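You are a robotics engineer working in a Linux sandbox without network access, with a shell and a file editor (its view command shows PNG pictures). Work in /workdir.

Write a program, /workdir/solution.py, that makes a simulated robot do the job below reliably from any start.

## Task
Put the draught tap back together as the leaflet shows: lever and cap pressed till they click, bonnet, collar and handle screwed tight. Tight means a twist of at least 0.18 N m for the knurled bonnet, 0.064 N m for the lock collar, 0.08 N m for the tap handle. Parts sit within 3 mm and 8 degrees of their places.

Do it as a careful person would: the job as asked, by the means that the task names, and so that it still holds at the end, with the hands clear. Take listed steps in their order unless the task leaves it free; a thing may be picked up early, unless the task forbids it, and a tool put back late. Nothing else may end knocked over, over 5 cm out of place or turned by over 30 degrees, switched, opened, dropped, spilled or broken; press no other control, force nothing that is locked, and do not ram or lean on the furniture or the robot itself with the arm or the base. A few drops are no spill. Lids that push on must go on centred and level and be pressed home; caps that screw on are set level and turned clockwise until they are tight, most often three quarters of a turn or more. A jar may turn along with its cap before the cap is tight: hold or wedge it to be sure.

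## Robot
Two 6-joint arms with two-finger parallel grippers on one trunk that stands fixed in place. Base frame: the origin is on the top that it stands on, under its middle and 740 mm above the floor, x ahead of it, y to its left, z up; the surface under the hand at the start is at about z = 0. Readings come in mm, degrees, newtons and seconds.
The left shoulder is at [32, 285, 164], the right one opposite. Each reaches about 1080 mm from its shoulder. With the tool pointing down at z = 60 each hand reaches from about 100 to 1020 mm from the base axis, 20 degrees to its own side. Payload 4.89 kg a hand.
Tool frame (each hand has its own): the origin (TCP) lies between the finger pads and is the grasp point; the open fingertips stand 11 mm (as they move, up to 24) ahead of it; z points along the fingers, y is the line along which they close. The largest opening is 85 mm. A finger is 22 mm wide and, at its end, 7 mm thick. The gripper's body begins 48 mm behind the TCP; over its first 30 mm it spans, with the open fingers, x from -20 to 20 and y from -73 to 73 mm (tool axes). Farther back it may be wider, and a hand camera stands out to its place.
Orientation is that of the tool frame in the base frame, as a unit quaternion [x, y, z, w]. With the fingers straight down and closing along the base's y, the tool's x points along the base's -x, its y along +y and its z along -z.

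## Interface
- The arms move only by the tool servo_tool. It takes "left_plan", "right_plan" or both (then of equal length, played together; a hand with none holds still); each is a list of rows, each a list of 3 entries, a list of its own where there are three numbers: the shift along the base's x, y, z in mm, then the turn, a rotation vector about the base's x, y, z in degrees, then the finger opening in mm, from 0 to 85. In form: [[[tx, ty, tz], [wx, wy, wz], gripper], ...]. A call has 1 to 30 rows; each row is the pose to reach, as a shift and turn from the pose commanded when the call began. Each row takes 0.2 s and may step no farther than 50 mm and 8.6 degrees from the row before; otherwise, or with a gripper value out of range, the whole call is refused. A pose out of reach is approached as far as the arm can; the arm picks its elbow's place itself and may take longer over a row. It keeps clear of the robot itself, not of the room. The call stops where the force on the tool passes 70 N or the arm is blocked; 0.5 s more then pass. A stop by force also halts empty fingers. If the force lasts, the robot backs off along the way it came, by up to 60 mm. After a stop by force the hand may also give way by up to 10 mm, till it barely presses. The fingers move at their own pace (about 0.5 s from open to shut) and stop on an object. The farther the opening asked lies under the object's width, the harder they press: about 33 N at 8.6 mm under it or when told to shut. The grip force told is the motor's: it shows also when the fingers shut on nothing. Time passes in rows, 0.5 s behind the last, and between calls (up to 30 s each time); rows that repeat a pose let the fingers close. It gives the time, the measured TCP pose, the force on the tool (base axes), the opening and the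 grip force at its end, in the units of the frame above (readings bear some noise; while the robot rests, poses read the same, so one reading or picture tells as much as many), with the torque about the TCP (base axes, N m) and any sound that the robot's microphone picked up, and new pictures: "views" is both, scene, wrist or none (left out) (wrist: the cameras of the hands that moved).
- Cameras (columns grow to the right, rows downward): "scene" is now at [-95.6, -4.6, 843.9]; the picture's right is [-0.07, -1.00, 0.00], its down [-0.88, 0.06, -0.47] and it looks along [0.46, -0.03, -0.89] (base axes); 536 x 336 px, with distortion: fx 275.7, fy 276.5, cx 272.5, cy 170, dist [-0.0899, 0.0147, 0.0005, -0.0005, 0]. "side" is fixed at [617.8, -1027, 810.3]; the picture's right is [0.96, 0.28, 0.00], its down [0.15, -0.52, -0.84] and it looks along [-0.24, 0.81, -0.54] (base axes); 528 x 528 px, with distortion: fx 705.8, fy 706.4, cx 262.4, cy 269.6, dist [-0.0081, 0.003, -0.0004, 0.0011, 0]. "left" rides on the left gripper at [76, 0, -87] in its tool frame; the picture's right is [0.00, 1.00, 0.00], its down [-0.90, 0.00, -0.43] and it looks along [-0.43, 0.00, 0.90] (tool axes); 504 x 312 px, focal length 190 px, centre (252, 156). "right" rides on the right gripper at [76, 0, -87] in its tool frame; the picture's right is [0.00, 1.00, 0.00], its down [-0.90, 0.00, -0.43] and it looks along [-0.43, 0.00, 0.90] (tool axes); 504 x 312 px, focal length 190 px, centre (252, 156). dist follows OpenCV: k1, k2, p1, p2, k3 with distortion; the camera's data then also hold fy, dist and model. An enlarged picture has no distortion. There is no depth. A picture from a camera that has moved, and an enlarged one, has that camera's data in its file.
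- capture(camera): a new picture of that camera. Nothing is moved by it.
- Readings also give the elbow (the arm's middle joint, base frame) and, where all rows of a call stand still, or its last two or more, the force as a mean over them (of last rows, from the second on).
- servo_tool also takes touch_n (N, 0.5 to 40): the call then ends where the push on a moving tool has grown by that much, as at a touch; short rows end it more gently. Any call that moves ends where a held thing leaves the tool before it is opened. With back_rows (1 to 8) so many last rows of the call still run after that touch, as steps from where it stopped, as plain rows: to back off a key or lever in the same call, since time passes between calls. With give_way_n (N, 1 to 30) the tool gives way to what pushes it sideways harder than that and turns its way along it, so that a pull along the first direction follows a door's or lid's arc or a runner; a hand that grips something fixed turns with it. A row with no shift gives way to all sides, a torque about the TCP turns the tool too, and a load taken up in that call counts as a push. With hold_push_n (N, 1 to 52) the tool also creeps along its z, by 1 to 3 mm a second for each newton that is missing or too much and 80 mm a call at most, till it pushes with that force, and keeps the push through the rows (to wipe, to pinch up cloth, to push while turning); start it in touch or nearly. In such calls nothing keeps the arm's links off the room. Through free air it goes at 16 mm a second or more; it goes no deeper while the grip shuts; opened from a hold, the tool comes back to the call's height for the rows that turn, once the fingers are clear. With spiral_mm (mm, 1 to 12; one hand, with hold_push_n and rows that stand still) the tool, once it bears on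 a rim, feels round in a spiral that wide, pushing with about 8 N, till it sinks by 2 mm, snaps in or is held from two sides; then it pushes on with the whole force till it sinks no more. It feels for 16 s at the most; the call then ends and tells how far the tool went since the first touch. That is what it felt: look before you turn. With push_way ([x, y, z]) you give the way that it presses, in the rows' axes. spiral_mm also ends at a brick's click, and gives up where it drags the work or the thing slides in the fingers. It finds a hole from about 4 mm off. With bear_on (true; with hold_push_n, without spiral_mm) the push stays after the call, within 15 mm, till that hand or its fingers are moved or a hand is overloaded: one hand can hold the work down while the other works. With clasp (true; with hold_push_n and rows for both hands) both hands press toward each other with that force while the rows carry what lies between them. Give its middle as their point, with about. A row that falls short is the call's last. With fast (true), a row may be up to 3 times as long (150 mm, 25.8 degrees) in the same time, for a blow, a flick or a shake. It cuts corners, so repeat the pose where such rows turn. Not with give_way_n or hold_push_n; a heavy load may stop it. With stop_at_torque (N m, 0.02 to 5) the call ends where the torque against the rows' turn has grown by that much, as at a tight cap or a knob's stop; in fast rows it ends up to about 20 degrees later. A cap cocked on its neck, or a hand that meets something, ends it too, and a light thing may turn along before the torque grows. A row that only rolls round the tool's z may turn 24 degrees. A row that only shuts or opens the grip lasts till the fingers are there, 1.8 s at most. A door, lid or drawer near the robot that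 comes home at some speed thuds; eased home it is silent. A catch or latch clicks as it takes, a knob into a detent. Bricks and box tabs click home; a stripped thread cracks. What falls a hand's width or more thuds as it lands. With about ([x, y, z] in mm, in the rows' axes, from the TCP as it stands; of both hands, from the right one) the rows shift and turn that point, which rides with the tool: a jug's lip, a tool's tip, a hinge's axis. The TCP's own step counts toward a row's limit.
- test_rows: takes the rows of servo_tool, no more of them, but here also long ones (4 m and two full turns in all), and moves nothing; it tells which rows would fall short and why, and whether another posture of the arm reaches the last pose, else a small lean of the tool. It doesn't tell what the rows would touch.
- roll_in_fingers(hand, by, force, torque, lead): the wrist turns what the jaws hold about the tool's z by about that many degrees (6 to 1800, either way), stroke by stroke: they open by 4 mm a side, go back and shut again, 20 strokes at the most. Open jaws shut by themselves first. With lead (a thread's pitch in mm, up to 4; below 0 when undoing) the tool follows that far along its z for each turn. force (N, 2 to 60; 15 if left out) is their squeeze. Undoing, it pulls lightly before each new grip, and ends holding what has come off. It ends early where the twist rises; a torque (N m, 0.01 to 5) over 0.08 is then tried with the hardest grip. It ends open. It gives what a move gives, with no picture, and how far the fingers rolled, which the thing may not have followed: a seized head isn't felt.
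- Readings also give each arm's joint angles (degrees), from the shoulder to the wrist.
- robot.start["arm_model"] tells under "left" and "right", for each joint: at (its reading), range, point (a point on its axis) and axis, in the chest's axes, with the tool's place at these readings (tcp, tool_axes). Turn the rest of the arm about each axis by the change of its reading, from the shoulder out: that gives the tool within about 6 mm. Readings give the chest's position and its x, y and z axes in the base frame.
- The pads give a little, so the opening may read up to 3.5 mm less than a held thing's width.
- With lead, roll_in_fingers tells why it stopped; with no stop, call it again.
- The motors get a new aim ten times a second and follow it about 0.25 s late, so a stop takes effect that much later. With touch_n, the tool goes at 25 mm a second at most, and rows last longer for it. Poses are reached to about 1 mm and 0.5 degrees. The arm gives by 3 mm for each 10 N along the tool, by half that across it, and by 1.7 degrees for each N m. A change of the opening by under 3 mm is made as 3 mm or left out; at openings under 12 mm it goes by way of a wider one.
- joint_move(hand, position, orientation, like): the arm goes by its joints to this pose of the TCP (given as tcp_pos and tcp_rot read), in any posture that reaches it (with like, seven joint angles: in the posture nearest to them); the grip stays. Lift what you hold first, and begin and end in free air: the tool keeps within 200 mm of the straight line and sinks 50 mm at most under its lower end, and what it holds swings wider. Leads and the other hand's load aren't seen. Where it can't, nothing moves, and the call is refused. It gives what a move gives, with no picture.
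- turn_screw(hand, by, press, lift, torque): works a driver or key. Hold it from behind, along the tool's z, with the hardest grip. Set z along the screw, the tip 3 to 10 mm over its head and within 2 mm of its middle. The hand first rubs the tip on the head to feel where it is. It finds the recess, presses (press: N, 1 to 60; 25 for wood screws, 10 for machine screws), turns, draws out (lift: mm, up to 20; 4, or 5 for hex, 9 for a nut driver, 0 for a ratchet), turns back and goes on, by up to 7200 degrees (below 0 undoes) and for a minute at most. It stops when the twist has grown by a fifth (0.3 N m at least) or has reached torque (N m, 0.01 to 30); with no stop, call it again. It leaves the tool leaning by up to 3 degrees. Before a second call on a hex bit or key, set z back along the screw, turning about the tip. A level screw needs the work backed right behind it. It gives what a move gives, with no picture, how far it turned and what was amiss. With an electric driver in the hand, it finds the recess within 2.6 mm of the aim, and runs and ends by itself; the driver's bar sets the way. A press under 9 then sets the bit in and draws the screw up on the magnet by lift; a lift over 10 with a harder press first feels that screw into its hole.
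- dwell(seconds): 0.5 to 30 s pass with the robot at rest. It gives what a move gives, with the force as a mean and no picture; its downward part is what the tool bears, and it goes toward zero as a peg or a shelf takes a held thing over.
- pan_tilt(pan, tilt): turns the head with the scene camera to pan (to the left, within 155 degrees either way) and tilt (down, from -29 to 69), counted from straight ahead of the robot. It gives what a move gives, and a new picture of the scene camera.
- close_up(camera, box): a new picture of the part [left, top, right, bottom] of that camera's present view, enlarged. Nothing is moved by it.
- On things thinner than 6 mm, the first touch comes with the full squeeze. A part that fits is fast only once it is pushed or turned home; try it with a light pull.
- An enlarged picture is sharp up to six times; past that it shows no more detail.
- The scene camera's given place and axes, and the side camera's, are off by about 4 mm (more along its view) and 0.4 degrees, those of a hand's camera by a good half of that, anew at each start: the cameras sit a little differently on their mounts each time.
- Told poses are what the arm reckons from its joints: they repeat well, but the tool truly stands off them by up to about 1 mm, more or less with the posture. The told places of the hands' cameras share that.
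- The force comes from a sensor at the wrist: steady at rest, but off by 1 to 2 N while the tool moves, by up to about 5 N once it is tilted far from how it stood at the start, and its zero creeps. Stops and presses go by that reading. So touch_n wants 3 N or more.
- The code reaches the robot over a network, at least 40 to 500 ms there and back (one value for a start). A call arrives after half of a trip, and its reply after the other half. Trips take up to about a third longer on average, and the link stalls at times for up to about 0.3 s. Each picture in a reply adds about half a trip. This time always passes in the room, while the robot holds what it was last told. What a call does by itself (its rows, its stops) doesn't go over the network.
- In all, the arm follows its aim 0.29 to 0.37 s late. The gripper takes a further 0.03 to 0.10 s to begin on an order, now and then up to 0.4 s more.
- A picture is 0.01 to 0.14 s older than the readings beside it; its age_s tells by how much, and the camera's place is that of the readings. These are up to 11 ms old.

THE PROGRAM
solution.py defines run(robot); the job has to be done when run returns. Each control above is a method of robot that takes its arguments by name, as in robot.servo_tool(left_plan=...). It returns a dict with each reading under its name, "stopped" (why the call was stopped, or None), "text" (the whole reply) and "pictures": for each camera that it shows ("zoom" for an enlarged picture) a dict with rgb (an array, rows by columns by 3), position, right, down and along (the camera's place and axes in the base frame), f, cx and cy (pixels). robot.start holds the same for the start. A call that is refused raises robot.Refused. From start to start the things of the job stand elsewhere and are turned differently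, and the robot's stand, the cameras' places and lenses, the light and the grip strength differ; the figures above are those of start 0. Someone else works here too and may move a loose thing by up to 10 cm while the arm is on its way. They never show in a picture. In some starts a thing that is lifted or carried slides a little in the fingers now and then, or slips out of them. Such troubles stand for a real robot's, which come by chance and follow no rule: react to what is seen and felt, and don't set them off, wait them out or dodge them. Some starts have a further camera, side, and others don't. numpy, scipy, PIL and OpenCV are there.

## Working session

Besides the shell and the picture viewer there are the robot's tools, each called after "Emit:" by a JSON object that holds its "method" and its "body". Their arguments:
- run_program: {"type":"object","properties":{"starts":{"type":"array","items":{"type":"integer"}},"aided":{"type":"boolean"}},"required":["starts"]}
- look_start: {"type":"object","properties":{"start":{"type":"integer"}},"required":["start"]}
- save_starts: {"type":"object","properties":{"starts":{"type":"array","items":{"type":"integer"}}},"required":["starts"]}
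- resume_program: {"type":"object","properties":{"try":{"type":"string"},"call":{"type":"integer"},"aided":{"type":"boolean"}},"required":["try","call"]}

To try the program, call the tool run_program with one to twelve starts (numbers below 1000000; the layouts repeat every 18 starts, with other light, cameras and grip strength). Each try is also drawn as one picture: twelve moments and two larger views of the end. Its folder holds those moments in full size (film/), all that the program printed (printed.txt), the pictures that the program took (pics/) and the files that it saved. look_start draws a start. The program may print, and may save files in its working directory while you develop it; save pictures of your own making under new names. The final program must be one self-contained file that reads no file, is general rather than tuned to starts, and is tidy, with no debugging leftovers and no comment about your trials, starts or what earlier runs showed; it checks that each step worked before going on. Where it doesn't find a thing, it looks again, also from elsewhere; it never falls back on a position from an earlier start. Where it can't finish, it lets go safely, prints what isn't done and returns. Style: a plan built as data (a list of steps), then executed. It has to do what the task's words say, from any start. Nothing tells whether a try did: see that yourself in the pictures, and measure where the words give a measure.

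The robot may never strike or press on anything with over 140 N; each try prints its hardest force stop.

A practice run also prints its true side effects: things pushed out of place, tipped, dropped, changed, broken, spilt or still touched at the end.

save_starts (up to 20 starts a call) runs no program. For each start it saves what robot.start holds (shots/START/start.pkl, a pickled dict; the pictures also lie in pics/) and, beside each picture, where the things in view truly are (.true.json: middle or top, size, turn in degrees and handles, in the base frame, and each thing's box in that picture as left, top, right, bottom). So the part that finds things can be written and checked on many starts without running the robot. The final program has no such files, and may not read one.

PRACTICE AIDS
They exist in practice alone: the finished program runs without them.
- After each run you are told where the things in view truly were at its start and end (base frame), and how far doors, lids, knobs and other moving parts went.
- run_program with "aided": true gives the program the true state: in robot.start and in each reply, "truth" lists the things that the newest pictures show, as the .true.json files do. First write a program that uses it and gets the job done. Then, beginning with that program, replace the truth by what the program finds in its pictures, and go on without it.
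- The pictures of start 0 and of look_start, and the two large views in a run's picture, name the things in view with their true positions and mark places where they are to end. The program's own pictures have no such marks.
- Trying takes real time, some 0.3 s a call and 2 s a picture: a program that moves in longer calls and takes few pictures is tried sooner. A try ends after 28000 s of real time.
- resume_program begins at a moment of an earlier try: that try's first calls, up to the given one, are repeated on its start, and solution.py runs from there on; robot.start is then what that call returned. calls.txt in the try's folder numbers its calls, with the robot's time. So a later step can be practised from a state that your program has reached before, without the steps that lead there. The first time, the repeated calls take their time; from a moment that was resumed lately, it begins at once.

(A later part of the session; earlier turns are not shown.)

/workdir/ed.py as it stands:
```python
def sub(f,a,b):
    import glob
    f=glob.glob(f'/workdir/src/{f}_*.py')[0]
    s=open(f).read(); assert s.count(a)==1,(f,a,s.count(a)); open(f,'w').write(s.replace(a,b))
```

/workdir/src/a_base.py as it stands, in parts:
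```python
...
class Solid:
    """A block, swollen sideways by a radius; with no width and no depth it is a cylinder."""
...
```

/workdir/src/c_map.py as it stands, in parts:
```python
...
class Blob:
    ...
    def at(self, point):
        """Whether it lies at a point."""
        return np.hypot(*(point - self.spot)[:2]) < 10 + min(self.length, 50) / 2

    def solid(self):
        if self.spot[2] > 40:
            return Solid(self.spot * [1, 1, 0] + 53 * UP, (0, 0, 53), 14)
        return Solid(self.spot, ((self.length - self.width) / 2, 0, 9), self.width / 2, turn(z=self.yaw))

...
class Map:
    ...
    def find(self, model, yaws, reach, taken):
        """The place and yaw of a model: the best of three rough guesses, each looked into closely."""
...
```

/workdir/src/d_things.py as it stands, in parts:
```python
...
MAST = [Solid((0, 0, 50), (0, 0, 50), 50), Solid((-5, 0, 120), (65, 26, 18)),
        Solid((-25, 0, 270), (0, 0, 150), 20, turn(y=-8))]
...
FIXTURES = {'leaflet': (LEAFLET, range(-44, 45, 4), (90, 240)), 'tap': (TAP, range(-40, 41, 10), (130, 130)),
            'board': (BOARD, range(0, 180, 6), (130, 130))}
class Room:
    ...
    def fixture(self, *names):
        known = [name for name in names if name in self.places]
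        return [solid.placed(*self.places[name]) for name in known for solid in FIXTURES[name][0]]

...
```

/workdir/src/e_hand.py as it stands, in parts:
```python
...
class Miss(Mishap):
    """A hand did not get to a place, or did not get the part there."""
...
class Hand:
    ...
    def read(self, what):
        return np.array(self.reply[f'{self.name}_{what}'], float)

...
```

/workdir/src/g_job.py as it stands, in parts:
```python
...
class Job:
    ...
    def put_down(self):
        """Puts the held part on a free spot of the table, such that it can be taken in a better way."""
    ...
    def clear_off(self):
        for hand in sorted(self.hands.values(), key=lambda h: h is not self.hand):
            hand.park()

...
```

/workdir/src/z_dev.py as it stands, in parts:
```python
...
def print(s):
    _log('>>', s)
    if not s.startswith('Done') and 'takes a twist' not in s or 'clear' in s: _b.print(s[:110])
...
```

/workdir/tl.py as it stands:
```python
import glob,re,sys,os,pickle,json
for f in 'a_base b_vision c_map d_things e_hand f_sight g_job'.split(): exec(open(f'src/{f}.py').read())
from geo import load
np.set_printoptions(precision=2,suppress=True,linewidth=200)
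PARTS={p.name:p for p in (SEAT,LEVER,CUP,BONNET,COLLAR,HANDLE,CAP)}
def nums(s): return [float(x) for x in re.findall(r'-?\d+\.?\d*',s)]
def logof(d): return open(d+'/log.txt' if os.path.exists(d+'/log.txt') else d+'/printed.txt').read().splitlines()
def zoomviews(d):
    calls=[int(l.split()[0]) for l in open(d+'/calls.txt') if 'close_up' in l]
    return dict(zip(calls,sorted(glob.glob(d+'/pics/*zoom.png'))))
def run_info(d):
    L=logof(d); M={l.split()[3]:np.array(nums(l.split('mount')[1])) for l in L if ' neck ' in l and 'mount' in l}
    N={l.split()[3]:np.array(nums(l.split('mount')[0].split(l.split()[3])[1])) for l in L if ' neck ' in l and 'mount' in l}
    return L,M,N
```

```bash
cd /workdir && python - <<'E'
from ed import sub
sub('c', "yaw + np.arange(-5, 5.5)", "yaw + np.arange(-10, 11)")
sub('c', "if score > .55 else None", "if score > .5 else None")
sub('d', '''    def solids(self, but=None):
        """Everything that could be in the way, except the small thing at one spot; behind the table there is a wall."""
        blobs = [blob.solid() for blob in self.blobs if but is None or not blob.at(but)]
        wall = [Solid((self.far + 490, 0, 0), (500, 2000, 2000))] if self.far else []
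        return MAST + self.fixture(*FIXTURES) + self.stack + blobs + wall
''', '''    def bulk(self):
        """The big things; behind the table there is a wall."""
        wall = [Solid((self.far + 490, 0, 1000), (500, 2000, 1000))] if self.far else []
        return MAST + self.fixture(*FIXTURES) + self.stack + wall

    def solids(self, but=None):
        """Everything that could be in the way, except the small thing at one spot."""
        return self.bulk() + [blob.solid() for blob in self.blobs if but is None or not blob.at(but)]
''')
sub('d', "chart.find(model, yaws, reach, MAST + self.fixture(*FIXTURES))", "chart.find(model, yaws, reach, self.bulk())")
E
cat >> t63.py <<'E'
print('tap yaws',np.unique([r[2]['tap'][1] for r in R],return_counts=True))
E
OMP_NUM_THREADS=1 timeout 570 python t63.py
```

```text
80 cpu 4.580413423074999
leaflet best min 0.71 med 0.85 rival max 0.58 [(0.74, 0.57, '060_start226', [468.5, 314.5]), (0.73, 0.55, '047_start100', [478.5, 332.5]), (0.73, 0.54, '050_start208', [472.5, 326.5])]
  spread per layout [10. 12.  8. 20.  8. 12.  6. 20. 16. 12. 12. 22. 14. 18. 18. 18.  6.  8.] missing 0
tap best min 0.70 med 0.77 rival max 0.31 [(0.72, 0.31, '047_start102', [118.5, -313.5]), (0.71, 0.3, '059_start54', [120.5, 314.5]), (0.72, 0.3, '050_start200', [110.5, 306.5])]
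  spread per layout [10. 10. 10. 16.  8. 12.  4. 16. 16. 10.  8. 20. 10. 18. 16. 18.  4.  6.] missing 0
board best min 0.60 med 0.75 rival max 0.45 [(0.6, 0.44, '050_start210', [154.5, -315.5]), (0.63, 0.45, '045_start64', [168.5, 312.5]), (0.64, 0.45, '047_start102', [164.5, -309.5])]
  spread per layout [14. 10.  6. 14. 10. 14.  2. 16. 16. 12. 12. 20. 12. 18. 18. 18.  4.  8.] missing 0
tap yaws (array([0, 2]), array([78,  2]))
```

```bash
cd /workdir && python - <<'E'
from ed import sub
sub('d', "self.places, self.blobs, self.stack, self.level, self.far = {}, [], [], 0., 0.", "self.places, self.blobs, self.stack, self.bumps, self.level, self.far = {}, [], [], [], 0., 0.")
sub('e', """        raise Miss(f'the {self.name} arm was held up on its way')""", """        self.room.bumps.append(Solid(end[0][0] * [1, 1, 0], (0, 0, 20), 40))
        raise Miss(f'the {self.name} arm was held up on its way')""")
sub('g', "for solid in solids], axis=0)", "for solid in solids + self.room.bumps], axis=0)")
sub('g', """        for action in [self.put_down] * bool(self.hand.part) + [self.clear_off]:
            with suppress(Mishap, self.robot.Refused):
                action()
""", """        for _ in range(3):
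            with suppress(Mishap, self.robot.Refused):
                if self.hand.part:
                    self.put_down()
        with suppress(Mishap, self.robot.Refused):
            self.clear_off()
""")
E
cat > t64.py <<'E'
import glob,re,collections,numpy as np
S=collections.defaultdict(list)
for f in sorted(glob.glob('runs/0[4-9]*/log.txt')):
    part=None; L=open(f).read().splitlines(); d=f.split('/')[1]
    for i,l in enumerate(L):
        m=re.search(r'pick_out (ball seat|ball lever|bearing cup|bonnet|lock collar|handle|cap) \[.*\] (\d+) (.*)',l)
        if m and m[2]!='8':
            part=m[1]
            if 'score' in l: S['pick',part].append((float(l.split('score')[1]),d))
        if 'pin_down mid' in l: S['pin',part].append((float(l.split('score')[1]),d))
        if 'in_fingers' in l: S['hold',part].append((float(l.split('score')[1]),d))
        if 'on_tap' in l and 'score' in l:
            S['tap' if 'on_tap None' not in l else 'tapNone',part].append((float(l.split('score')[1].split()[0]),d))
            if 'on_tap None' not in l: S['height',part].append((-float(l.split('on_tap')[1].split()[0]),d))
for k in sorted(S,key=str):
    v=sorted(S[k]); print(k,len(v),'med %.2f'%np.median([x[0] for x in v]),[(a,b.replace('_start',':')) for a,b in v[:3]])
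E
python t64.py; cat src/f_sight.py
```

```text
('height', 'ball lever') 98 med 0.48 [(-1.12, '049:106'), (-0.6, '056:147'), (-0.52, '044:87')]
('height', 'bearing cup') 73 med 0.35 [(-1.36, '049:68'), (-1.19, '044:54'), (-1.19, '046:93')]
('height', 'bonnet') 71 med 0.72 [(-0.0, '048:57'), (0.02, '046:57'), (0.14, '057:221')]
('height', 'cap') 63 med 0.80 [(0.2, '047:100'), (0.22, '057:222'), (0.42, '045:61')]
('height', 'handle') 63 med 1.12 [(-0.28, '057:217'), (-0.18, '057:213'), (0.02, '046:91')]
('height', 'lock collar') 63 med 0.67 [(-0.0, '045:61'), (0.11, '048:57'), (0.15, '041:74')]
('hold', 'ball lever') 99 med 0.45 [(0.33, '047:93'), (0.34, '055:147'), (0.35, '056:147')]
('hold', 'ball seat') 98 med 0.47 [(0.38, '045:61'), (0.39, '041:54'), (0.4, '041:56')]
('hold', 'bearing cup') 73 med 0.54 [(0.44, '047:102'), (0.46, '044:56'), (0.46, '048:121')]
('hold', 'bonnet') 72 med 0.48 [(0.27, '048:117'), (0.39, '046:91'), (0.4, '045:61')]
('hold', 'cap') 63 med 0.43 [(0.37, '044:54'), (0.37, '047:93'), (0.38, '047:105')]
('hold', 'handle') 63 med 0.35 [(0.29, '047:102'), (0.3, '047:105'), (0.31, '044:56')]
('hold', 'lock collar') 92 med 0.59 [(0.49, '047:102'), (0.5, '044:56'), (0.5, '044:56')]
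('pick', 'ball lever') 203 med 0.41 [(0.21, '045:68'), (0.27, '047:93'), (0.27, '048:68')]
('pick', 'ball seat') 231 med 0.69 [(0.35, '041:87'), (0.37, '048:115'), (0.44, '047:101')]
('pick', 'bearing cup') 143 med 0.65 [(0.43, '047:93'), (0.45, '041:56'), (0.47, '047:93')]
('pick', 'bonnet') 203 med 0.48 [(0.2, '048:112'), (0.21, '048:109'), (0.22, '048:117')]
('pick', 'cap') 106 med 0.73 [(0.5, '045:55'), (0.53, '048:57'), (0.56, '044:54')]
('pick', 'handle') 113 med 0.60 [(0.35, '045:62'), (0.36, '044:59'), (0.36, '048:115')]
('pick', 'lock collar') 165 med 0.74 [(0.44, '045:55'), (0.47, '044:59'), (0.5, '045:61')]
('pin', 'ball lever') 201 med 0.45 [(0.24, '049:68'), (0.27, '051:129'), (0.27, '055:129')]
('pin', 'ball seat') 222 med 0.62 [(0.31, '048:115'), (0.33, '047:101'), (0.34, '041:87')]
('pin', 'bearing cup') 128 med 0.61 [(0.23, '047:106'), (0.4, '047:93'), (0.48, '044:56')]
('pin', 'bonnet') 190 med 0.52 [(0.22, '047:111'), (0.23, '047:93'), (0.24, '041:54')]
('pin', 'cap') 107 med 0.54 [(0.31, '040:72'), (0.43, '040:87'), (0.44, '047:105')]
('pin', 'handle') 102 med 0.43 [(0.29, '046:94'), (0.3, '047:102'), (0.31, '048:112')]
('pin', 'lock collar') 163 med 0.66 [(0.39, '045:61'), (0.45, '045:61'), (0.47, '045:61')]
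('tap', 'ball lever') 98 med 0.46 [(0.25, '047:102'), (0.3, '047:93'), (0.3, '055:147')]
('tap', 'bearing cup') 73 med 0.45 [(0.27, '044:64'), (0.28, '047:93'), (0.28, '057:223')]
('tap', 'bonnet') 71 med 0.55 [(0.45, '047:65'), (0.45, '048:65'), (0.46, '046:93')]
('tap', 'cap') 63 med 0.60 [(0.52, '047:101'), (0.52, '047:105'), (0.52, '047:111')]
('tap', 'handle') 63 med 0.48 [(0.41, '046:94'), (0.41, '048:112'), (0.41, '048:121')]
('tap', 'lock collar') 63 med 0.62 [(0.48, '057:221'), (0.51, '047:102'), (0.51, '047:65')]
('tapNone', 'ball lever') 1 med 0.38 [(0.38, '057:219')]
('tapNone', 'bearing cup') 3 med 0.27 [(0.25, '047:93'), (0.27, '045:55'), (0.36, '044:87')]
('tapNone', 'bonnet') 1 med 0.21 [(0.21, '060:224')]
('tapNone', 'lock collar') 1 med 0.30 [(0.3, '045:68')]
# ---------------------------------------------------------------- telling how a part lies

def tinted(view, part, pose):
    """Whether the picture has the part's tint where the pose puts it; where its face glares, its rim still shows it."""
    ring = part.width / 2 * CIRCLE @ across(pose.axis)
    rings = np.array([pose.at(h * part.shape.height) + out * ring for h, out in ((.6, .8), (.7, .96), (.9, .8))])
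    shares = {k: m.mean() for k, m in tints(view.sample(rings), np.median(view.rgb, axis=(0, 1))).items()}
    colour = max(shares['blue'], shares['yellow'], shares['red'])
    plain = {'': colour < .3, 'black': colour + shares['white'] < .35, 'white': shares['white'] > .25 and colour < .12}
    return plain[part.tint] if part.tint in plain else shares[part.tint] > .12


def nearby(part, pose, yaws, leans):
    """The pose of a lying part, turned and tipped a little about its middle."""
    if abs(pose.axis[2]) > .7:
        axis = UP * np.sign(pose.axis[2])
        return [Pose(pose.at(part.middle) - part.middle * axis, axis)]
    axes = [turn(z=bearing(pose.axis) + yaw) @ turn(y=slant(pose.axis) + lean) @ UP for yaw in yaws for lean in leans]
    return [Pose(pose.at(part.middle) - part.middle * axis, axis) for axis in axes]


def pick_out(view, part, spot, reach):
    """The likeliest pose of a part that rests within reach of a spot, or None."""
    on_end = [part.resting(spot, lean) for lean in (0, 180)]
    lying = [part.resting(spot, part.lies, yaw) for yaw in range(0, 360, 6)]
    fits = []
    for poses in (on_end, lying) if part.stands else (lying,):
        for rough in match(view, part.shape, poses, reach, .7, bold=1)[:3]:
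            close = match(view, part.shape, nearby(part, rough, (-4, -2, 0, 2, 4), (0, 16, -16)), 3, .25)[0]
            fit = refine([view], part.shape, close, (2, 2, 4, 1, 1, 3))
            if match(view, part.shape, [close], 0, .25, bold=2)[0].score > .85 and tinted(view, part, fit):
                fits.append(Pose(fit.base, fit.axis, (fit.score + close.score) / 2))
        if any(fit.score > GOOD for fit in fits):
            break

    def merit(fit):
        return fit.score + part.stands * (.03 * fit.axis[2] - .015 * abs(fit.base[2] + part.lowest(fit.axis) - spot[2]))

    return max(fits, default=None, key=merit)


def mistaken(view, part, pose):
    """Whether a weak fit is really something else: the corner of a bright plate, or a dull part that fits better."""
    if part is SEAT and abs(pose.axis[2]) < .7:
        return pose.score < .5
    spot = np.r_[pose.at(part.middle)[:2], pose.base[2] + part.lowest(pose.axis)]
    rivals = (pick_out(view, other, spot, 8) for other in (BONNET, CAP) if other is not part)
    return pose.score < GOOD and any(rival and rival.score > max(GOOD, pose.score + .1) for rival in rivals)


def pin_down(first, second, part, pose, room):
    """A pose from one view, made exact by a second that also tells which end is up; None if it isn't there."""
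    poses = nearby(part, pose, (0,), range(-24, 25, 4))
    if part.sided and abs(pose.axis[2]) > .7 and slant(unit(second.eye - pose.base)) > 20:
        poses.append(poses[0].flipped(part.shape.height))
    seen = max(match(second, part.shape, poses, 9, .25), key=lambda fit: fit.score + .025 * fit.axis[2])
    middle = meeting([first.eye, second.eye], [pose.at(part.middle), seen.at(part.middle)])
    tilt = 3 if abs(pose.axis[2]) < .7 else .3
    fit = Pose(middle - part.middle * seen.axis, seen.axis)
    fit = refine([first, second], part.shape, fit, (2, 2, 2, tilt, tilt, 3))
    fit = match(second, part.shape, [room.settle(part, fit)], 4, .15)[0]
    fit = refine([second], part.shape, fit, (1, 1, .05, .02, .02, 2))
    return fit if fit.score > FAIR else None


def in_fingers(view, part, pose, rot):
    """The pose of a held part, which may have slid or turned between the pads."""
    middle, side = pose.at(part.middle), np.cross(rot[:, 1], pose.axis)
    if part.stands:
        view.veils = [Solid(middle + y * rot[:, 1] * (part.width / 2 + 4), (40, 4.9, 60), axes=rot) for y in (1, -1)]

    def best(angles):
        axes = [turn(*rot[:, 1] * a) @ pose.axis for a in angles]
        seen = match(view, part.shape, [Pose(middle - part.middle * axis, axis) for axis in axes], 12, .2)[0]
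        planes = side, unit(view.eye - middle), rot[:, 2]
        middles = [view.onto(seen.at(part.middle), middle, normal) for normal in planes]
        fits = [refine([view], part.shape, Pose(m - part.middle * seen.axis, seen.axis), (1, .3, 1, .3, 1, .3), rot)
                for m in middles]
        return max(fits, key=lambda fit: fit.score + .03 * (fit is fits[0]))

    fit, turned = best([0]), best(range(-48, 49, 4))
    if turned.score > fit.score + .07:
        fit = turned
    if abs((fit.at(part.middle) - middle) @ side) < 1.6 and fit.axis @ pose.axis > np.cos(np.radians(4)):
        slid = (view.onto(fit.at(part.middle), middle, side) - middle) @ pose.axis
        return Pose(pose.at(slid), pose.axis, fit.score)
    return fit
```

```bash
cd /workdir && ls && wc -l src/*.py && cat build.sh && cat src/a_base.py src/b_vision.py
```

```text
build.sh
dbg.py
e1.py
e2.py
e3.py
e4.py
e5.py
ed.py
geo.py
h.py
keep
last.py
layouts.pkl
lg.sh
lib0.py
main.py
mont.py
ov.py
pics
runs
shapes.py
shots
solution.py
src
src_bak1
start0
t1.py
t10.py
t11.py
t12.py
t13.py
t14.py
t15.py
t16.py
t17.py
t18.py
t19.py
t2.py
t20.py
t21.py
t22.py
t23.py
t24.py
t25.py
t26.py
t27.py
t28.py
t29.py
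t3.py
t30.py
t31.py
t32.py
t33.py
t34.py
t4.py
t40.py
t41.py
t42.py
t43.py
t44.py
t45.py
t46.py
t47.py
t48.py
t49.py
t5.py
t50.py
t51.py
t52.py
t53.py
t54.py
t55.py
t56.py
t57.py
t58.py
t59.py
t6.py
t60.py
t61.py
t62.py
t63.py
t64.py
t7.py
t8.py
t9.py
tint.pkl
tl.py
v
vis0.py
x_both.py
x_drop.py
x_flex.py
x_flip.py
x_lever.py
x_resume.py
x_self.py
x_shapes.py
x_tilt.py
x_trace.py
x_yaw.py
   70 src/a_base.py
  224 src/b_vision.py
  130 src/c_map.py
  155 src/d_things.py
  244 src/e_hand.py
   89 src/f_sight.py
  567 src/g_job.py
   94 src/z_dev.py
 1573 total
#!/bin/bash
cd /workdir
if [ "$1" = final ]; then cat src/[a-g]_*.py > solution.py; else cat src/[a-g]_*.py src/z_dev.py $2 > solution.py; fi
python -c "import ast;ast.parse(open('solution.py').read())" && wc -l solution.py
"""Puts a draught tap back together: seat, lever, cup, bonnet, collar, handle and cap, in the leaflet's order.

The head's camera maps the table, and each hand measures the tap's neck. Each part is then found by its edges in a
hand's camera, taken, set on the neck by touch, pressed or screwed home and looked at there. PLAN lists the steps.

Lengths are in mm, angles in degrees, forces in N and torques in N m, all in the robot's base frame.
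"""
from contextlib import suppress
from dataclasses import dataclass
from itertools import product

import cv2
import numpy as np
from scipy.ndimage import gaussian_filter1d
from scipy.optimize import least_squares
from scipy.spatial.transform import Rotation as Rot


# ---------------------------------------------------------------- geometry

UP = np.array([0., 0., 1.])
CIRCLE = np.array([(np.cos(a), np.sin(a)) for a in np.radians(range(0, 360, 10))])


def unit(v):
    v = np.asarray(v, float)
    return v / np.maximum(np.linalg.norm(v, axis=-1, keepdims=True), 1e-9)


def across(axis):
    """Two unit vectors square to an axis and to each other."""
    a = unit(np.cross(axis, np.eye(3)[np.argmin(np.abs(axis))]))
    return a, np.cross(axis, a)


def turn(x=0., y=0., z=0.):
    """The matrix of a rotation vector."""
    return Rot.from_rotvec([x, y, z], degrees=True).as_matrix()


def slant(axis):
    """The angle of a direction from the upright."""
    return np.degrees(np.arccos(np.clip(axis[2], -1, 1)))


def bearing(v):
    return np.degrees(np.arctan2(v[1], v[0]))


class Solid:
    """A block, swollen sideways by a radius; with no width and no depth it is a cylinder."""

    def __init__(self, middle, half, radius=0., axes=np.eye(3)):
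        self.middle, self.half, self.radius, self.axes = np.array(middle, float), np.array(half, float), radius, axes

    def placed(self, origin, yaw):
        return Solid(origin + turn(z=yaw) @ self.middle, self.half, self.radius, turn(z=yaw) @ self.axes)

    def distance(self, points):
        q = np.abs((points - self.middle) @ self.axes) - self.half
        side = np.hypot(np.maximum(q[..., 0], 0), np.maximum(q[..., 1], 0)) - self.radius
        side += np.minimum(np.maximum(q[..., 0], q[..., 1]), 0)
        return np.hypot(np.maximum(side, 0), np.maximum(q[..., 2], 0)) + np.minimum(np.maximum(side, q[..., 2]), 0)

    def corners(self):
        ring = [turn(z=a)[0] * self.radius for a in range(0, 360, 30)]
        local = [np.multiply(signs, self.half) + r for signs in product((-1, 1), repeat=3) for r in ring]
        return self.middle + np.array(local) @ self.axes.T


# ---------------------------------------------------------------- vision

FAIR, GOOD = .22, .42   # how well a shape's edges must fit a picture


class View:
    """A picture with its camera; mount is the camera's error (mm and degrees, in its own axes)."""

    def __init__(self, pic, mount=np.zeros(6)):
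        self.pic, self.rgb, self.dist = pic, np.ascontiguousarray(pic['rgb']), pic.get('dist')
        told = np.array([pic['right'], pic['down'], pic['along']], float).T
        self.eye = np.array(pic['position'], float) + told @ mount[:3]
        self.axes = told @ Rot.from_rotvec(mount[3:], degrees=True).as_matrix()
        self.f = np.array([pic['f'], pic.get('fy', pic['f'])], float)
        self.c, self.veils = np.array([pic['cx'], pic['cy']], float), []
        self.clear = np.pad(np.ones(np.subtract(self.rgb.shape[:2], 6), np.uint8), 3)

    def hide(self, solids):
        """Leaves out what the picture shows of these solids."""
        for solid in solids:
            corners = self.project(solid.corners()).clip(-9999, 9999).astype(np.int32)
            cv2.fillConvexPoly(self.clear, cv2.convexHull(corners), 0)

    def pixel(self, point):
        """The length that a pixel covers at a point."""
        return np.linalg.norm(self.eye - point) / self.f[0]

    def project(self, points):
        q = (np.asarray(points, float) - self.eye) @ self.axes
        xy = q[..., :2] / np.maximum(q[..., 2:], 1e-3)
        if self.dist is not None:
            r2 = np.minimum((xy ** 2).sum(-1, keepdims=True), 2.5)
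            xy = xy * (1 + self.dist[0] * r2 + self.dist[1] * r2 ** 2)
        return self.c + self.f * xy

    def sees(self, points):
        uv = self.project(points).clip(0, np.array(self.rgb.shape[1::-1]) - 1).astype(int)
        return self.clear[uv[..., 1], uv[..., 0]] > 0

    def sample(self, points):
        uv = (self.project(points) - .5).astype(np.float32)
        return cv2.remap(self.rgb, uv[..., 0], uv[..., 1], cv2.INTER_LINEAR, borderMode=cv2.BORDER_REPLICATE)

    def onto(self, points, origin, normal=UP):
        """Where the lines of sight through the points meet a plane."""
        d = np.asarray(points, float) - self.eye
        return self.eye + d * (((origin - self.eye) @ normal) / (d @ normal))[..., None]


class Shape:
    """A turned part, given by its closed outline of (radius, height), anticlockwise."""

    def __init__(self, outline, faint=()):
        self.p = np.array(outline, float)
        self.step = np.roll(self.p, -1, 0) - self.p
        self.normal = unit(self.step[:, ::-1] * [1, -1])
        self.sharp = (self.normal * np.roll(self.normal, 1, 0)).sum(1) < .88
        self.sharp[list(faint)] = False
        self.radius, self.low, self.height = self.p[:, 0].max(), self.p[:, 1].min(), self.p[:, 1].max()
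        solid = np.zeros((int((self.height - self.low) * 10) + 9, int(self.radius * 10) + 5), np.uint8)
        cv2.fillPoly(solid, [np.round((self.p - [0, self.low - .4]) * 10).astype(np.int32)], 1)
        self.solid = cv2.erode(solid, np.ones((3, 3), np.uint8)) > 0

    def edges(self, base, axis, eye, gap=.6):
        """Points and tangents of the creases and outlines that the eye sees, each place in its view counted once."""
        frame = np.array([*across(axis), axis])
        e = frame @ (eye - base)
        far, toward = np.hypot(e[0], e[1]) + 1e-6, np.arctan2(e[1], e[0])
        offset = self.normal[:, 1] * (e[2] - self.p[:, 1]) - self.normal[:, 0] * self.p[:, 0]
        points, tangents = [], []
        for i, (r, z) in enumerate(self.p):
            t = np.linspace(0, 2 * np.pi, int(2 * np.pi * r / gap), endpoint=False)
            front = [self.normal[k, 0] * far * np.cos(t - toward) + offset[k] > 0 for k in (i - 1, i)]
            t = t[(front[0] != front[1]) | (self.sharp[i] & front[0])]
            points.append(np.c_[r * np.cos(t), r * np.sin(t), z + 0 * t])
            tangents.append(np.c_[-np.sin(t), np.cos(t), 0 * t])
            if r + self.step[i, 0] / 2 > .5 and abs(offset[i]) < abs(self.normal[i, 0]) * far:
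                n = max(1, int(np.linalg.norm(self.step[i]) / gap))
                line = self.p[i] + np.outer((np.arange(n) + .5) / n, self.step[i])
                for t in toward + np.arccos(-offset[i] / (self.normal[i, 0] * far)) * np.array([1, -1]):
                    side = np.array([[np.cos(t), np.sin(t), 0], [0, 0, 1]])
                    points.append(line @ side)
                    tangents.append(np.tile(unit(self.step[i]) @ side, (n, 1)))
        points, tangents = np.vstack(points), np.vstack(tangents)
        ray = points[:, None] + unit(e - points)[:, None] * np.arange(.5, 45, .7)[:, None]
        col = np.minimum(np.hypot(ray[..., 0], ray[..., 1]) * 10 + .5, self.solid.shape[1] - 1).astype(int)
        row = np.clip((ray[..., 2] - self.low + .45) * 10, 0, self.solid.shape[0] - 1).astype(int)
        shown = np.flatnonzero(~self.solid[row, col].any(1))
        cells = np.round(unit(points[shown] - e) @ np.transpose(across(unit(e))) * np.linalg.norm(e) / (.8 * gap))
        shown = shown[np.unique(cells @ [1, 1000], return_index=True)[1]]
        return base + points[shown] @ frame, tangents[shown] @ frame


class Patch:
    """The edge directions in a picture round a point, on a plane that faces the camera."""

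    def __init__(self, view, centre, half, res):
        self.view, self.centre, self.res, self.n = view, np.asarray(centre, float), res, int(half / res)
        self.normal = unit(view.eye - centre)
        self.basis = np.array(across(self.normal))
        ticks = np.arange(-self.n, self.n + 1) * res
        grid = self.centre + np.stack(np.meshgrid(ticks, ticks), -1) @ self.basis
        blur = max(res, .7 * view.pixel(centre))
        log = cv2.GaussianBlur(np.log(view.sample(grid).astype(np.float32) + 12), (0, 0), blur / res)
        gx, gy = cv2.Sobel(log, -1, 1, 0) * (blur / res / 8), cv2.Sobel(log, -1, 0, 1) * (blur / res / 8)
        size = np.sqrt((gx * gx + gy * gy).mean(2)) + 1e-6
        weight = view.sees(grid) / (size * (size + .04))
        self.field = ((gy * gy - gx * gx).mean(2) * weight, -2 * (gx * gy).mean(2) * weight)

    def flat(self, points):
        return (self.view.onto(points, self.centre, self.normal) - self.centre) @ self.basis.T / self.res

    def agreement(self, points, tangents, anchor):
        """For each place of the anchor, how well the picture's edges run along the model's."""
        at = self.flat(points)
        d = self.flat(points + .1 * tangents) - at
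        twice, at = 2 * np.arctan2(d[:, 1], d[:, 0]), at - self.flat(anchor)
        m = int(np.abs(at).max()) + 2
        cell, part = np.floor(at).astype(int) + m, at - np.floor(at)
        score = 0
        for field, value in zip(self.field, (np.cos(twice), np.sin(twice))):
            kernel = np.zeros((2 * m + 1, 2 * m + 1), np.float32)
            for dx, dy in np.ndindex(2, 2):
                share = np.abs((1 - dx - part[:, 0]) * (1 - dy - part[:, 1]))
                np.add.at(kernel, (cell[:, 1] + dy, cell[:, 0] + dx), share * value / len(at))
            score = score + cv2.filter2D(field.astype(np.float32), -1, kernel, borderType=cv2.BORDER_CONSTANT)
        return score

    def boldness(self, shape, pose, anchor):
        """For each place of the anchor, how much busier the picture is within the shape's outline than round it."""
        ring = CIRCLE @ across(pose.axis)
        rings = np.array([self.flat(pose.at(h) + r * ring) for r, h in shape.p]) - self.flat(anchor)
        m = int(np.abs(rings).max() + 5 / self.res) + 1
        outside = np.ones((2 * m + 1, 2 * m + 1), np.uint8)
        for pair in zip(rings, rings[1:]):
            cv2.fillConvexPoly(outside, cv2.convexHull(np.round(np.vstack(pair) + m).astype(np.int32)), 0)
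        away = cv2.distanceTransform(outside, cv2.DIST_L2, 3) * self.res
        inner, outer = away == 0, (away > 1.5) & (away < 5)
        return cv2.filter2D(np.hypot(*self.field), -1, (inner / inner.sum() - outer / outer.sum()).astype(np.float32))

    def best(self, score, reach):
        """The highest score within reach of the middle, and its place."""
        k = min(self.n, int(reach / self.res))
        score = score[self.n - k:self.n + k + 1, self.n - k:self.n + k + 1]
        y, x = np.unravel_index(score.argmax(), score.shape)
        return float(score[y, x]), self.centre + (np.array([x, y]) - k) * self.res @ self.basis


def snap(view, points, tangents, reach):
    """The picture's nearest edge beside each model point: its place, the way across it and its weight."""
    normals = unit(np.cross(tangents, view.eye - points))
    blur = max(.08, .7 * view.pixel(points[0]))
    s = np.arange(-reach - 3 * blur, reach + 3 * blur, .03)
    line = points[:, None] + normals[:, None] * s[:, None]
    log = sum(np.log(view.sample(line + tangents[:, None] * t).astype(np.float32) + 12) for t in (-.25, 0, .25)) / 3
    slope = np.linalg.norm(gaussian_filter1d(log, blur / .03, axis=1, order=1), axis=2) * blur / .03
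    strength = slope / (slope + .06) * ((slope >= np.roll(slope, 1, 1)) & (slope > np.roll(slope, -1, 1)))
    best = (strength * np.exp(-(s / reach) ** 2) * (np.abs(s) < reach)).argmax(1)
    each = np.arange(len(points))
    clear = np.all([view.sees(points)] + [veil.distance(points) > 0 for veil in view.veils], axis=0)
    return line[each, best], normals, strength[each, best] * clear


@dataclass
class Pose:
    """A turned part's place: the middle of its base, and its axis from there."""
    base: np.ndarray
    axis: np.ndarray
    score: float = 0.

    def at(self, height):
        return self.base + height * self.axis

    def flipped(self, height):
        return Pose(self.at(height), -self.axis, self.score)

    def out_of(self, pos, rot):
        return Pose(pos + rot @ self.base, rot @ self.axis, self.score)

    def into(self, pos, rot):
        return Pose((self.base - pos) @ rot, self.axis @ rot, self.score)


def match(view, shape, poses, reach, res, bold=0):
    """Slides each pose across the view to where it fits best, and sorts them; bold is the weight of boldness."""
    middle = (shape.low + shape.height) / 2
    half = reach + np.hypot(shape.radius, shape.height - middle) + (7 if bold else 3)
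    patch, found = Patch(view, poses[0].at(middle), half, res), []
    for pose in poses:
        anchor = pose.at(middle)
        scores = patch.agreement(*shape.edges(pose.base, pose.axis, view.eye), anchor)
        score, seen = patch.best(scores + bold * patch.boldness(shape, pose, anchor) if bold else scores, reach)
        found.append(Pose(pose.base + view.onto(seen, anchor) - anchor, pose.axis, score))
    return sorted(found, key=lambda pose: -pose.score)


def refine(views, shape, pose, spread, frame=np.eye(3)):
    """Fits a pose to the views' edges; spread tells how far it may shift along and turn about the frame's axes."""
    middle, x = (shape.low + shape.height) / 2, np.zeros(6)

    def changed(y):
        axis = turn(*frame @ y[3:]) @ pose.axis
        return pose.at(middle) + frame @ y[:3] - middle * axis, axis

    for reach in (.8, .5, .3):
        base, axis = changed(x)
        edges = [shape.edges(base, axis, view.eye) for view in views]
        seen = [(points, *snap(view, points, tangents, reach)) for view, (points, tangents) in zip(views, edges)]
        points, found, normals, weight = (np.concatenate(a) for a in zip(*seen))

        def miss(y):
            b, a = changed(y)
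            return ((b + Rot.from_rotvec(np.cross(axis, a)).apply(points - base) - found) * normals).sum(1)

        x = least_squares(lambda y: np.r_[miss(y) * weight / .15, 3 * y / spread], x, loss='soft_l1').x
    return Pose(*changed(x), float((weight * np.exp(-(miss(x) / .2) ** 2)).mean()))


def meeting(eyes, points):
    """The point nearest to the lines of sight from the eyes through the points."""
    sideways = [np.eye(3) - np.outer(d, d) for d in unit(np.subtract(points, eyes))]
    return np.linalg.solve(sum(sideways), sum(m @ eye for m, eye in zip(sideways, eyes)))
```

```bash
cd /workdir && cat src/c_map.py src/d_things.py
```

```text
# ---------------------------------------------------------------- mapping the table

def tints(pixels, ground):
    """Which pixels have which tint, given the colour of the table."""
    r, g, b = np.moveaxis(pixels + np.float32(4), -1, 0)
    light, grey = (r + g + b) / (np.sum(ground) + 12), np.maximum(r, b) < 1.4 * np.minimum(r, b)
    yellow = np.where(light > 1.4, np.minimum(r, g) > 1.25 * b, (r > 1.7 * b) & (g > 1.4 * b) & (r > g))
    return {'blue': (b > 1.7 * r) & (b > 1.25 * g), 'yellow': yellow, 'red': r > 1.8 * g,
            'white': grey & ~yellow & (light > 1.1), 'black': grey & (light < .65)}


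@dataclass
class Blob:
    """Something small that stands out from the table."""
    spot: np.ndarray
    yaw: float
    length: float
    width: float
    cut: bool
    tints: dict

    def at(self, point):
        """Whether it lies at a point."""
        return np.hypot(*(point - self.spot)[:2]) < 10 + min(self.length, 50) / 2

    def solid(self):
        if self.spot[2] > 40:
            return Solid(self.spot * [1, 1, 0] + 53 * UP, (0, 0, 53), 14)
        return Solid(self.spot, ((self.length - self.width) / 2, 0, 9), self.width / 2, turn(z=self.yaw))

    def likeness(self, part):
        """How much it looks like a part, by tint and size; cut says that some of it may be hidden."""
        t = self.tints
        chrome = 1 - t['blue'] - t['yellow'] - t['red'] - 5 * max(0, t['white'] - .55, t['black'] - .6)
        off = (np.array([self.length, self.width]) - part.looks) / (.3 * np.array(part.looks) + 3)
        off = np.maximum(off, 0) if self.cut else off
        return t.get(part.tint, chrome) / (1 + off @ off) * (.5 if self.cut and self.length < .7 * part.looks[0] else 1)


class Map:
    """Views from one eye, laid flat on the table with one cell for each mm."""
    CORNER, SIZE = np.array([-120., -620.]), (880, 1240)

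    def __init__(self, views):
        self.view = views[0]
        cells = np.dstack([*np.indices(self.SIZE) + self.CORNER[:, None, None], np.zeros(self.SIZE)])
        self.rgb, self.seen = np.zeros((*self.SIZE, 3), np.uint8), np.zeros(self.SIZE, bool)
        for view in views:
            seen = view.sees(cells)
            self.rgb[seen] = view.sample(cells)[seen]
            self.seen |= seen
        r, g, b = np.log(cv2.GaussianBlur(self.rgb.astype(np.float32), (0, 0), 1.2) + 12).transpose(2, 0, 1)
        green, warm = g - (r + b) / 2, r - b
        table = self.seen & (green > .07)
        off = np.hypot((green - np.median(green[table])) / .12, (warm - np.median(warm[table])) / .4)
        self.foreign, self.ground = np.clip(2.5 * off - 1, 0, 1) * self.seen, np.median(self.rgb[table], axis=0)
        self.far = np.percentile(np.nonzero(table)[0], 99.5) + self.CORNER[0]

    def cells(self, points):
        return self.view.onto(points, 0 * UP)[..., :2] - self.CORNER

    def bare(self, point):
        """Whether the bare table shows all round a point."""
        row, col = np.maximum(self.cells(point).astype(int), 12)
        box = np.s_[row - 12:row + 12, col - 12:col + 12]
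        return self.seen[box].sum() == 24 * 24 and self.foreign[box].mean() < .05

    def cover(self, solids, shape=SIZE, offset=0, scale=1):
        """The cells that solids hide from the eye."""
        mask = np.zeros(shape, np.uint8)
        for solid in solids:
            corners = solid.corners()
            corners[:, 2] = np.minimum(corners[:, 2], self.view.eye[2] - 60)
            hull = cv2.convexHull(((self.cells(corners) + offset)[:, ::-1] * 4 / scale).astype(np.int32))
            cv2.fillConvexPoly(mask, hull, 1, shift=2)
        return mask

    def parting(self, model, yaws, reach, taken, origin, near, scale):
        """The score, yaw and place, near an origin, at which a model's outline best parts a thing from the table."""
        foreign = np.where(self.seen, self.foreign, .5).astype(np.float32)
        foreign = cv2.resize(foreign, None, fx=1 / scale, fy=1 / scale, interpolation=cv2.INTER_AREA)
        spots = np.dstack(np.indices(foreign.shape)) * scale + self.CORNER + (scale - 1) / 2
        allowed = np.linalg.norm(spots - origin[:2], axis=2) < near
        allowed &= self.cover(taken, foreign.shape, scale=scale) == 0
        n, band, tries = np.array(reach) // scale, np.ones((7, 7), np.uint8), []
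        for yaw in yaws:
            solids = [solid.placed(origin, yaw) for solid in model]
            mask = self.cover(solids, tuple(2 * n + 1), n * scale - self.cells(origin), scale)
            inner, outer = mask - cv2.erode(mask, band), cv2.dilate(mask, band) - mask
            kernel = (inner / inner.sum() - outer / outer.sum()).astype(np.float32)
            score = cv2.filter2D(foreign, -1, kernel, borderType=cv2.BORDER_REPLICATE) * allowed
            tries.append((score.max(), yaw, np.r_[spots[np.unravel_index(score.argmax(), score.shape)], 0]))
        return max(tries, key=lambda one: one[0])

    def find(self, model, yaws, reach, taken):
        """The place and yaw of a model: the best of three rough guesses, each looked into closely."""
        middle, guessed, fits = np.r_[self.CORNER + np.array(self.SIZE) / 2, 0], [], []
        for _ in range(3):
            _, yaw, place = self.parting(model, yaws, reach, taken + guessed, middle, np.inf, 4)
            guessed.append(Solid(place, (0, 0, 1), 70))
            fits.append(self.parting(model, yaw + np.arange(-10, 11), reach, taken, place, 25, 2))
        score, yaw, place = max(fits, key=lambda one: one[0])
        return (place, yaw) if score > .5 else None

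    def blobs(self, printed, plain):
        """The small things in view: none on the printed solids, and only coloured ones on the plain solids."""
        grow = np.ones((11, 11), np.uint8)
        blind = cv2.dilate(self.cover(printed) | ~self.seen, grow) > 0
        covered = blind | (cv2.dilate(self.cover(plain), grow) > 0)
        colours = tints(self.rgb, self.ground)
        coloured = (colours['blue'] | colours['yellow'] | colours['red']) & ~blind
        mask = ((self.foreign > .85) & ~covered | coloured).astype(np.uint8)
        mask = cv2.morphologyEx(mask, cv2.MORPH_CLOSE, grow[:3, :3])
        _, labels, stats, middles = cv2.connectedComponentsWithStats(mask)
        found = []
        for i, (col, row, w, h, area) in enumerate(stats):
            box = np.s_[max(0, row - 9):row + h + 9, max(0, col - 9):col + w + 9]
            own, table = labels[box] == i, (self.foreign[box] < .5) & self.seen[box]
            if i == 0 or not 50 < area < 5000 or not table.any():
                continue
            _, sides, angle = cv2.minAreaRect(np.argwhere(own).astype(np.float32))
            ground = np.median(self.rgb[box][table], axis=0)
            shares = {tint: pixels.mean() for tint, pixels in tints(self.rgb[box][own], ground).items()}
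            spot = self.view.onto(np.r_[middles[i][::-1] + self.CORNER, 0], UP * (64 if shares['red'] > .5 else 9))
            cut = cv2.dilate(covered[box].astype(np.uint8), grow[:3, :3])[own].any()
            if max(sides) < (200 if shares['red'] > .5 else 80):
                found.append(Blob(spot, angle + 90 * (sides[1] > sides[0]), max(sides), min(sides), cut, shares))
        return found


# ---------------------------------------------------------------- the things

@dataclass
class Part:
    """A loose part: how it looks, how it is held and where it sits on the tap."""
    name: str
    shape: Shape
    tint: str           # '' for chrome
    looks: tuple        # length and width from afar
    width: float        # between the fingers
    bite: float         # how far from its base the fingertips take it
    rest: float         # its base over the neck's rim when it has been set on
    home: float         # the same when it is home
    tight: float = 0.   # the twist that counts as tight
    lies: float = 90.   # the slant of its axis when it lies on its side
    stands: bool = True  # whether it can stand on its base
    sided: bool = True  # whether it shows which way up it is

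    @property
    def middle(self):
        return self.shape.height / 2

    def span(self, axis):
        """Its width between the fingers, given its axis in the tool's frame."""
        return self.shape.height if abs(axis[1]) > .7 else self.width

    def lowest(self, axis):
        """The height of its lowest point over its base."""
        r, h = self.shape.p.T
        return (h * axis[2] - r * np.hypot(*axis[:2])).min()

    def resting(self, spot, lean, yaw=0.):
        """Its pose when it rests on a spot with its axis at this slant."""
        axis = turn(z=yaw) @ turn(y=lean) @ UP
        return Pose(spot - self.middle * axis * [1, 1, 0] - self.lowest(axis) * UP, axis)

    def balls(self, pose):
        """Balls (x, y, z, radius) that stand for it."""
        heights = np.linspace(4, self.shape.height - 4, int(self.shape.height / 12) + 1)
        ring = [(self.shape.radius - 4) * turn(z=a)[0, :2] @ across(pose.axis) for a in range(0, 360, 60)]
        return np.array([[*pose.at(h) + out, 5] for h in heights for out in ring])


def washer(bore, radius):
    """A ring that looks the same either way up."""
    return Shape([(bore + .8, 0), (radius - .8, 0), (radius, .8), (radius, 8.2),
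                  (radius - .8, 9), (bore + .8, 9), (bore, 8.2), (bore, .8)])


BALL_AT, BALL_RADIUS = 11.6, 7.5
BALL = [(BALL_RADIUS * np.cos(a), BALL_AT + BALL_RADIUS * np.sin(a)) for a in np.radians(np.linspace(-54, 41, 7))]
SEAT_BORE = Shape([(0, 0), (5.2, 0), (5.2, 6), (0, 6)])
NECK = Shape([(0, -22), (12, -22), (12, -.8), (11.4, 0), (10.05, 0), (9.2, -1.5), (9.2, -20), (0, -20)], faint=[1, 2])
SEAT = Part('ball seat', Shape([(6, 0), (8.7, 0), (8.7, 9), (7.5, 9), (5.2, 6), (5.2, .8)]),
            'white', (20, 18), width=17, bite=4, rest=-4, home=-20)
LEVER = Part('ball lever', Shape([(0, 0), (3.3, 0), (4.4, 1.2), *BALL, (4.4, 16.6), (4.4, 30.2), (4.1, 37.6), (3.1, 39),
                                  (3.1, 46.5), (2.3, 48), (0, 48)]),
             '', (46, 10), width=8.6, bite=36.3, rest=-7, home=-20, lies=97, stands=False)
CUP = Part('bearing cup', washer(4.8, 8.7),
           'blue', (22, 20), width=17, bite=4.5, rest=-3, home=-3, sided=False)
BONNET = Part('bonnet', Shape([(13.2, 0), (15, 0), (15, 12), (14, 15.8), (10.5, 17.6), (5.7, 18), (5.7, 14.7),
                               (12.4, 14.7), (12.4, .8)]),
              '', (28, 27), width=30, bite=2, rest=-2.5, home=-9.4, tight=.18)
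COLLAR = Part('lock collar', washer(4.7, 10),
              'yellow', (24, 21), width=20, bite=2, rest=16.8, home=10.9, tight=.064, sided=False)
HANDLE = Part('handle', Shape([(0, 0), (7.6, 0), (7.7, 12), (8.5, 35), (10.4, 60), (11.7, 80), (11.6, 87.8),
                               (4.8, 87.8), (4.8, 95), (3.8, 96), (0, 96)]),
              'red', (80, 30), width=23, bite=55, rest=27.2, home=19.5, tight=.08, lies=87.5)
CAP = Part('cap', Shape([(0, 9), (5.1, 9), (5.1, .8), (5.9, 0), (11.1, 0), (11.9, .8), (11.9, 13.6), (10.7, 15.2),
                         (6.6, 18.2), (0, 18.7)]),
           'black', (22, 20), width=24, bite=4, rest=109.5, home=108.2)

RIM = 119.3     # the neck's rim over the table
PITCH = 1.5     # of all three threads
TAP = [Solid((23.5, 0, 4), (52.5, 54, 4)), Solid((49.5, 0, 55), (4, 29, 55)), Solid((10, 0, 87), (35, 15, 15)),
       Solid((-34, 0, 75), (4, 0, 22), 7), Solid((0, 0, RIM - 10), (0, 0, 10), 12)]
BOARD = [Solid((0, 0, 5), (70, 35, 5)), Solid((-35, 0, 18), (0, 0, 9), 12), Solid((35, 0, 18), (0, 0, 9), 12)]
LEAFLET = [Solid((96, 0, 133), (166, 212, 5), axes=turn(y=-54))]
MAST = [Solid((0, 0, 50), (0, 0, 50), 50), Solid((-5, 0, 120), (65, 26, 18)),
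        Solid((-25, 0, 270), (0, 0, 150), 20, turn(y=-8))]
TRUNK = [Solid(s.middle, s.half, s.radius + 12, s.axes) for s in MAST]
TRUNK += [Solid((40, y, 90), (0, 0, 90), 75) for y in (420, -420)]

# Each fixture's solids, the yaws to try for it, and how far it reaches from its origin on a map.
FIXTURES = {'leaflet': (LEAFLET, range(-44, 45, 4), (90, 240)), 'tap': (TAP, range(-40, 41, 10), (130, 130)),
            'board': (BOARD, range(0, 180, 6), (130, 130))}


class Room:
    """What is known to stand on the table."""

    def __init__(self):
        self.places, self.blobs, self.stack, self.bumps, self.level, self.far = {}, [], [], [], 0., 0.

    def fixture(self, *names):
        known = [name for name in names if name in self.places]
        return [solid.placed(*self.places[name]) for name in known for solid in FIXTURES[name][0]]

    def bulk(self):
        """The big things; behind the table there is a wall."""
        wall = [Solid((self.far + 490, 0, 1000), (500, 2000, 1000))] if self.far else []
        return MAST + self.fixture(*FIXTURES) + self.stack + wall

    def solids(self, but=None):
        """Everything that could be in the way, except the small thing at one spot."""
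        return self.bulk() + [blob.solid() for blob in self.blobs if but is None or not blob.at(but)]

    def floor(self, spot):
        """The spot of the table, the board or the tap's plate that is under a point."""
        spot = spot * [1, 1, 0]
        plates = [self.fixture(name)[0] for name in ('tap', 'board') if name in self.places]
        raised = [2 * plate.half[2] for plate in plates if plate.distance(spot + UP) < 0]
        return spot + UP * (self.level + max(raised, default=0))

    def settle(self, part, pose):
        """The pose of rest that is nearest to a pose that was seen."""
        lean = next((rest for rest in (0, part.lies, 180) if abs(rest - slant(pose.axis)) < 8), slant(pose.axis))
        foot, middle = pose.base[2] + part.lowest(pose.axis), pose.at(part.middle)
        reach = np.hypot(*pose.axis[:2]) * part.middle + 4
        floors = [self.floor(middle + reach * turn(z=a)[0])[2] for a in range(0, 360, 30)]
        floor = min(floors, key=lambda z: abs(z - foot))
        return part.resting(np.r_[middle[:2], np.clip(foot, floor - .6, floor + .6)], lean, bearing(pose.axis))

    def in_sight(self, eye, point, solids):
        line = point + np.outer(np.arange(14, np.linalg.norm(eye - point), 6), unit(eye - point))
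        return min(solid.distance(line).min() for solid in solids) > 9

    def take_in(self, chart):
        """Adds the fixtures that a map shows for the first time, and renews the small things that it covers."""
        self.far = max(self.far, chart.far)
        for name, (model, yaws, reach) in FIXTURES.items():
            place = name not in self.places and chart.find(model, yaws, reach, self.bulk())
            if place:
                self.places[name] = place
        printed, plain = TRUNK + self.fixture('leaflet') + self.stack, self.fixture('tap', 'board')
        fresh = chart.blobs(printed, plain)
        self.blobs = fresh + [old for old in self.blobs
                              if not chart.bare(old.spot) and not any(new.at(old.spot) for new in fresh)]

    def note(self, part, pose):
        """Puts a part that was seen closely in the place of what was known there."""
        middle, lying = pose.at(part.middle), abs(pose.axis[2]) < .7
        size = (part.shape.height if lying else 2 * part.shape.radius), 2 * part.shape.radius
        shares = {tint: float(tint == part.tint) for tint in ('blue', 'yellow', 'red', 'white', 'black')}
        self.blobs = [blob for blob in self.blobs if not (blob.at(middle) or part is HANDLE and blob.tints['red'] > .5)]
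        self.blobs.append(Blob(middle, bearing(pose.axis), max(size), min(size), False, shares))

    def align(self, neck):
        """Shifts all that is known so that the tap's neck is where it was measured."""
        by, self.level = (neck - self.places['tap'][0]) * [1, 1, 0], neck[2] - RIM
        self.places = {name: (origin + by, yaw) for name, (origin, yaw) in self.places.items()}
        for blob in self.blobs:
            blob.spot = blob.spot + by
```

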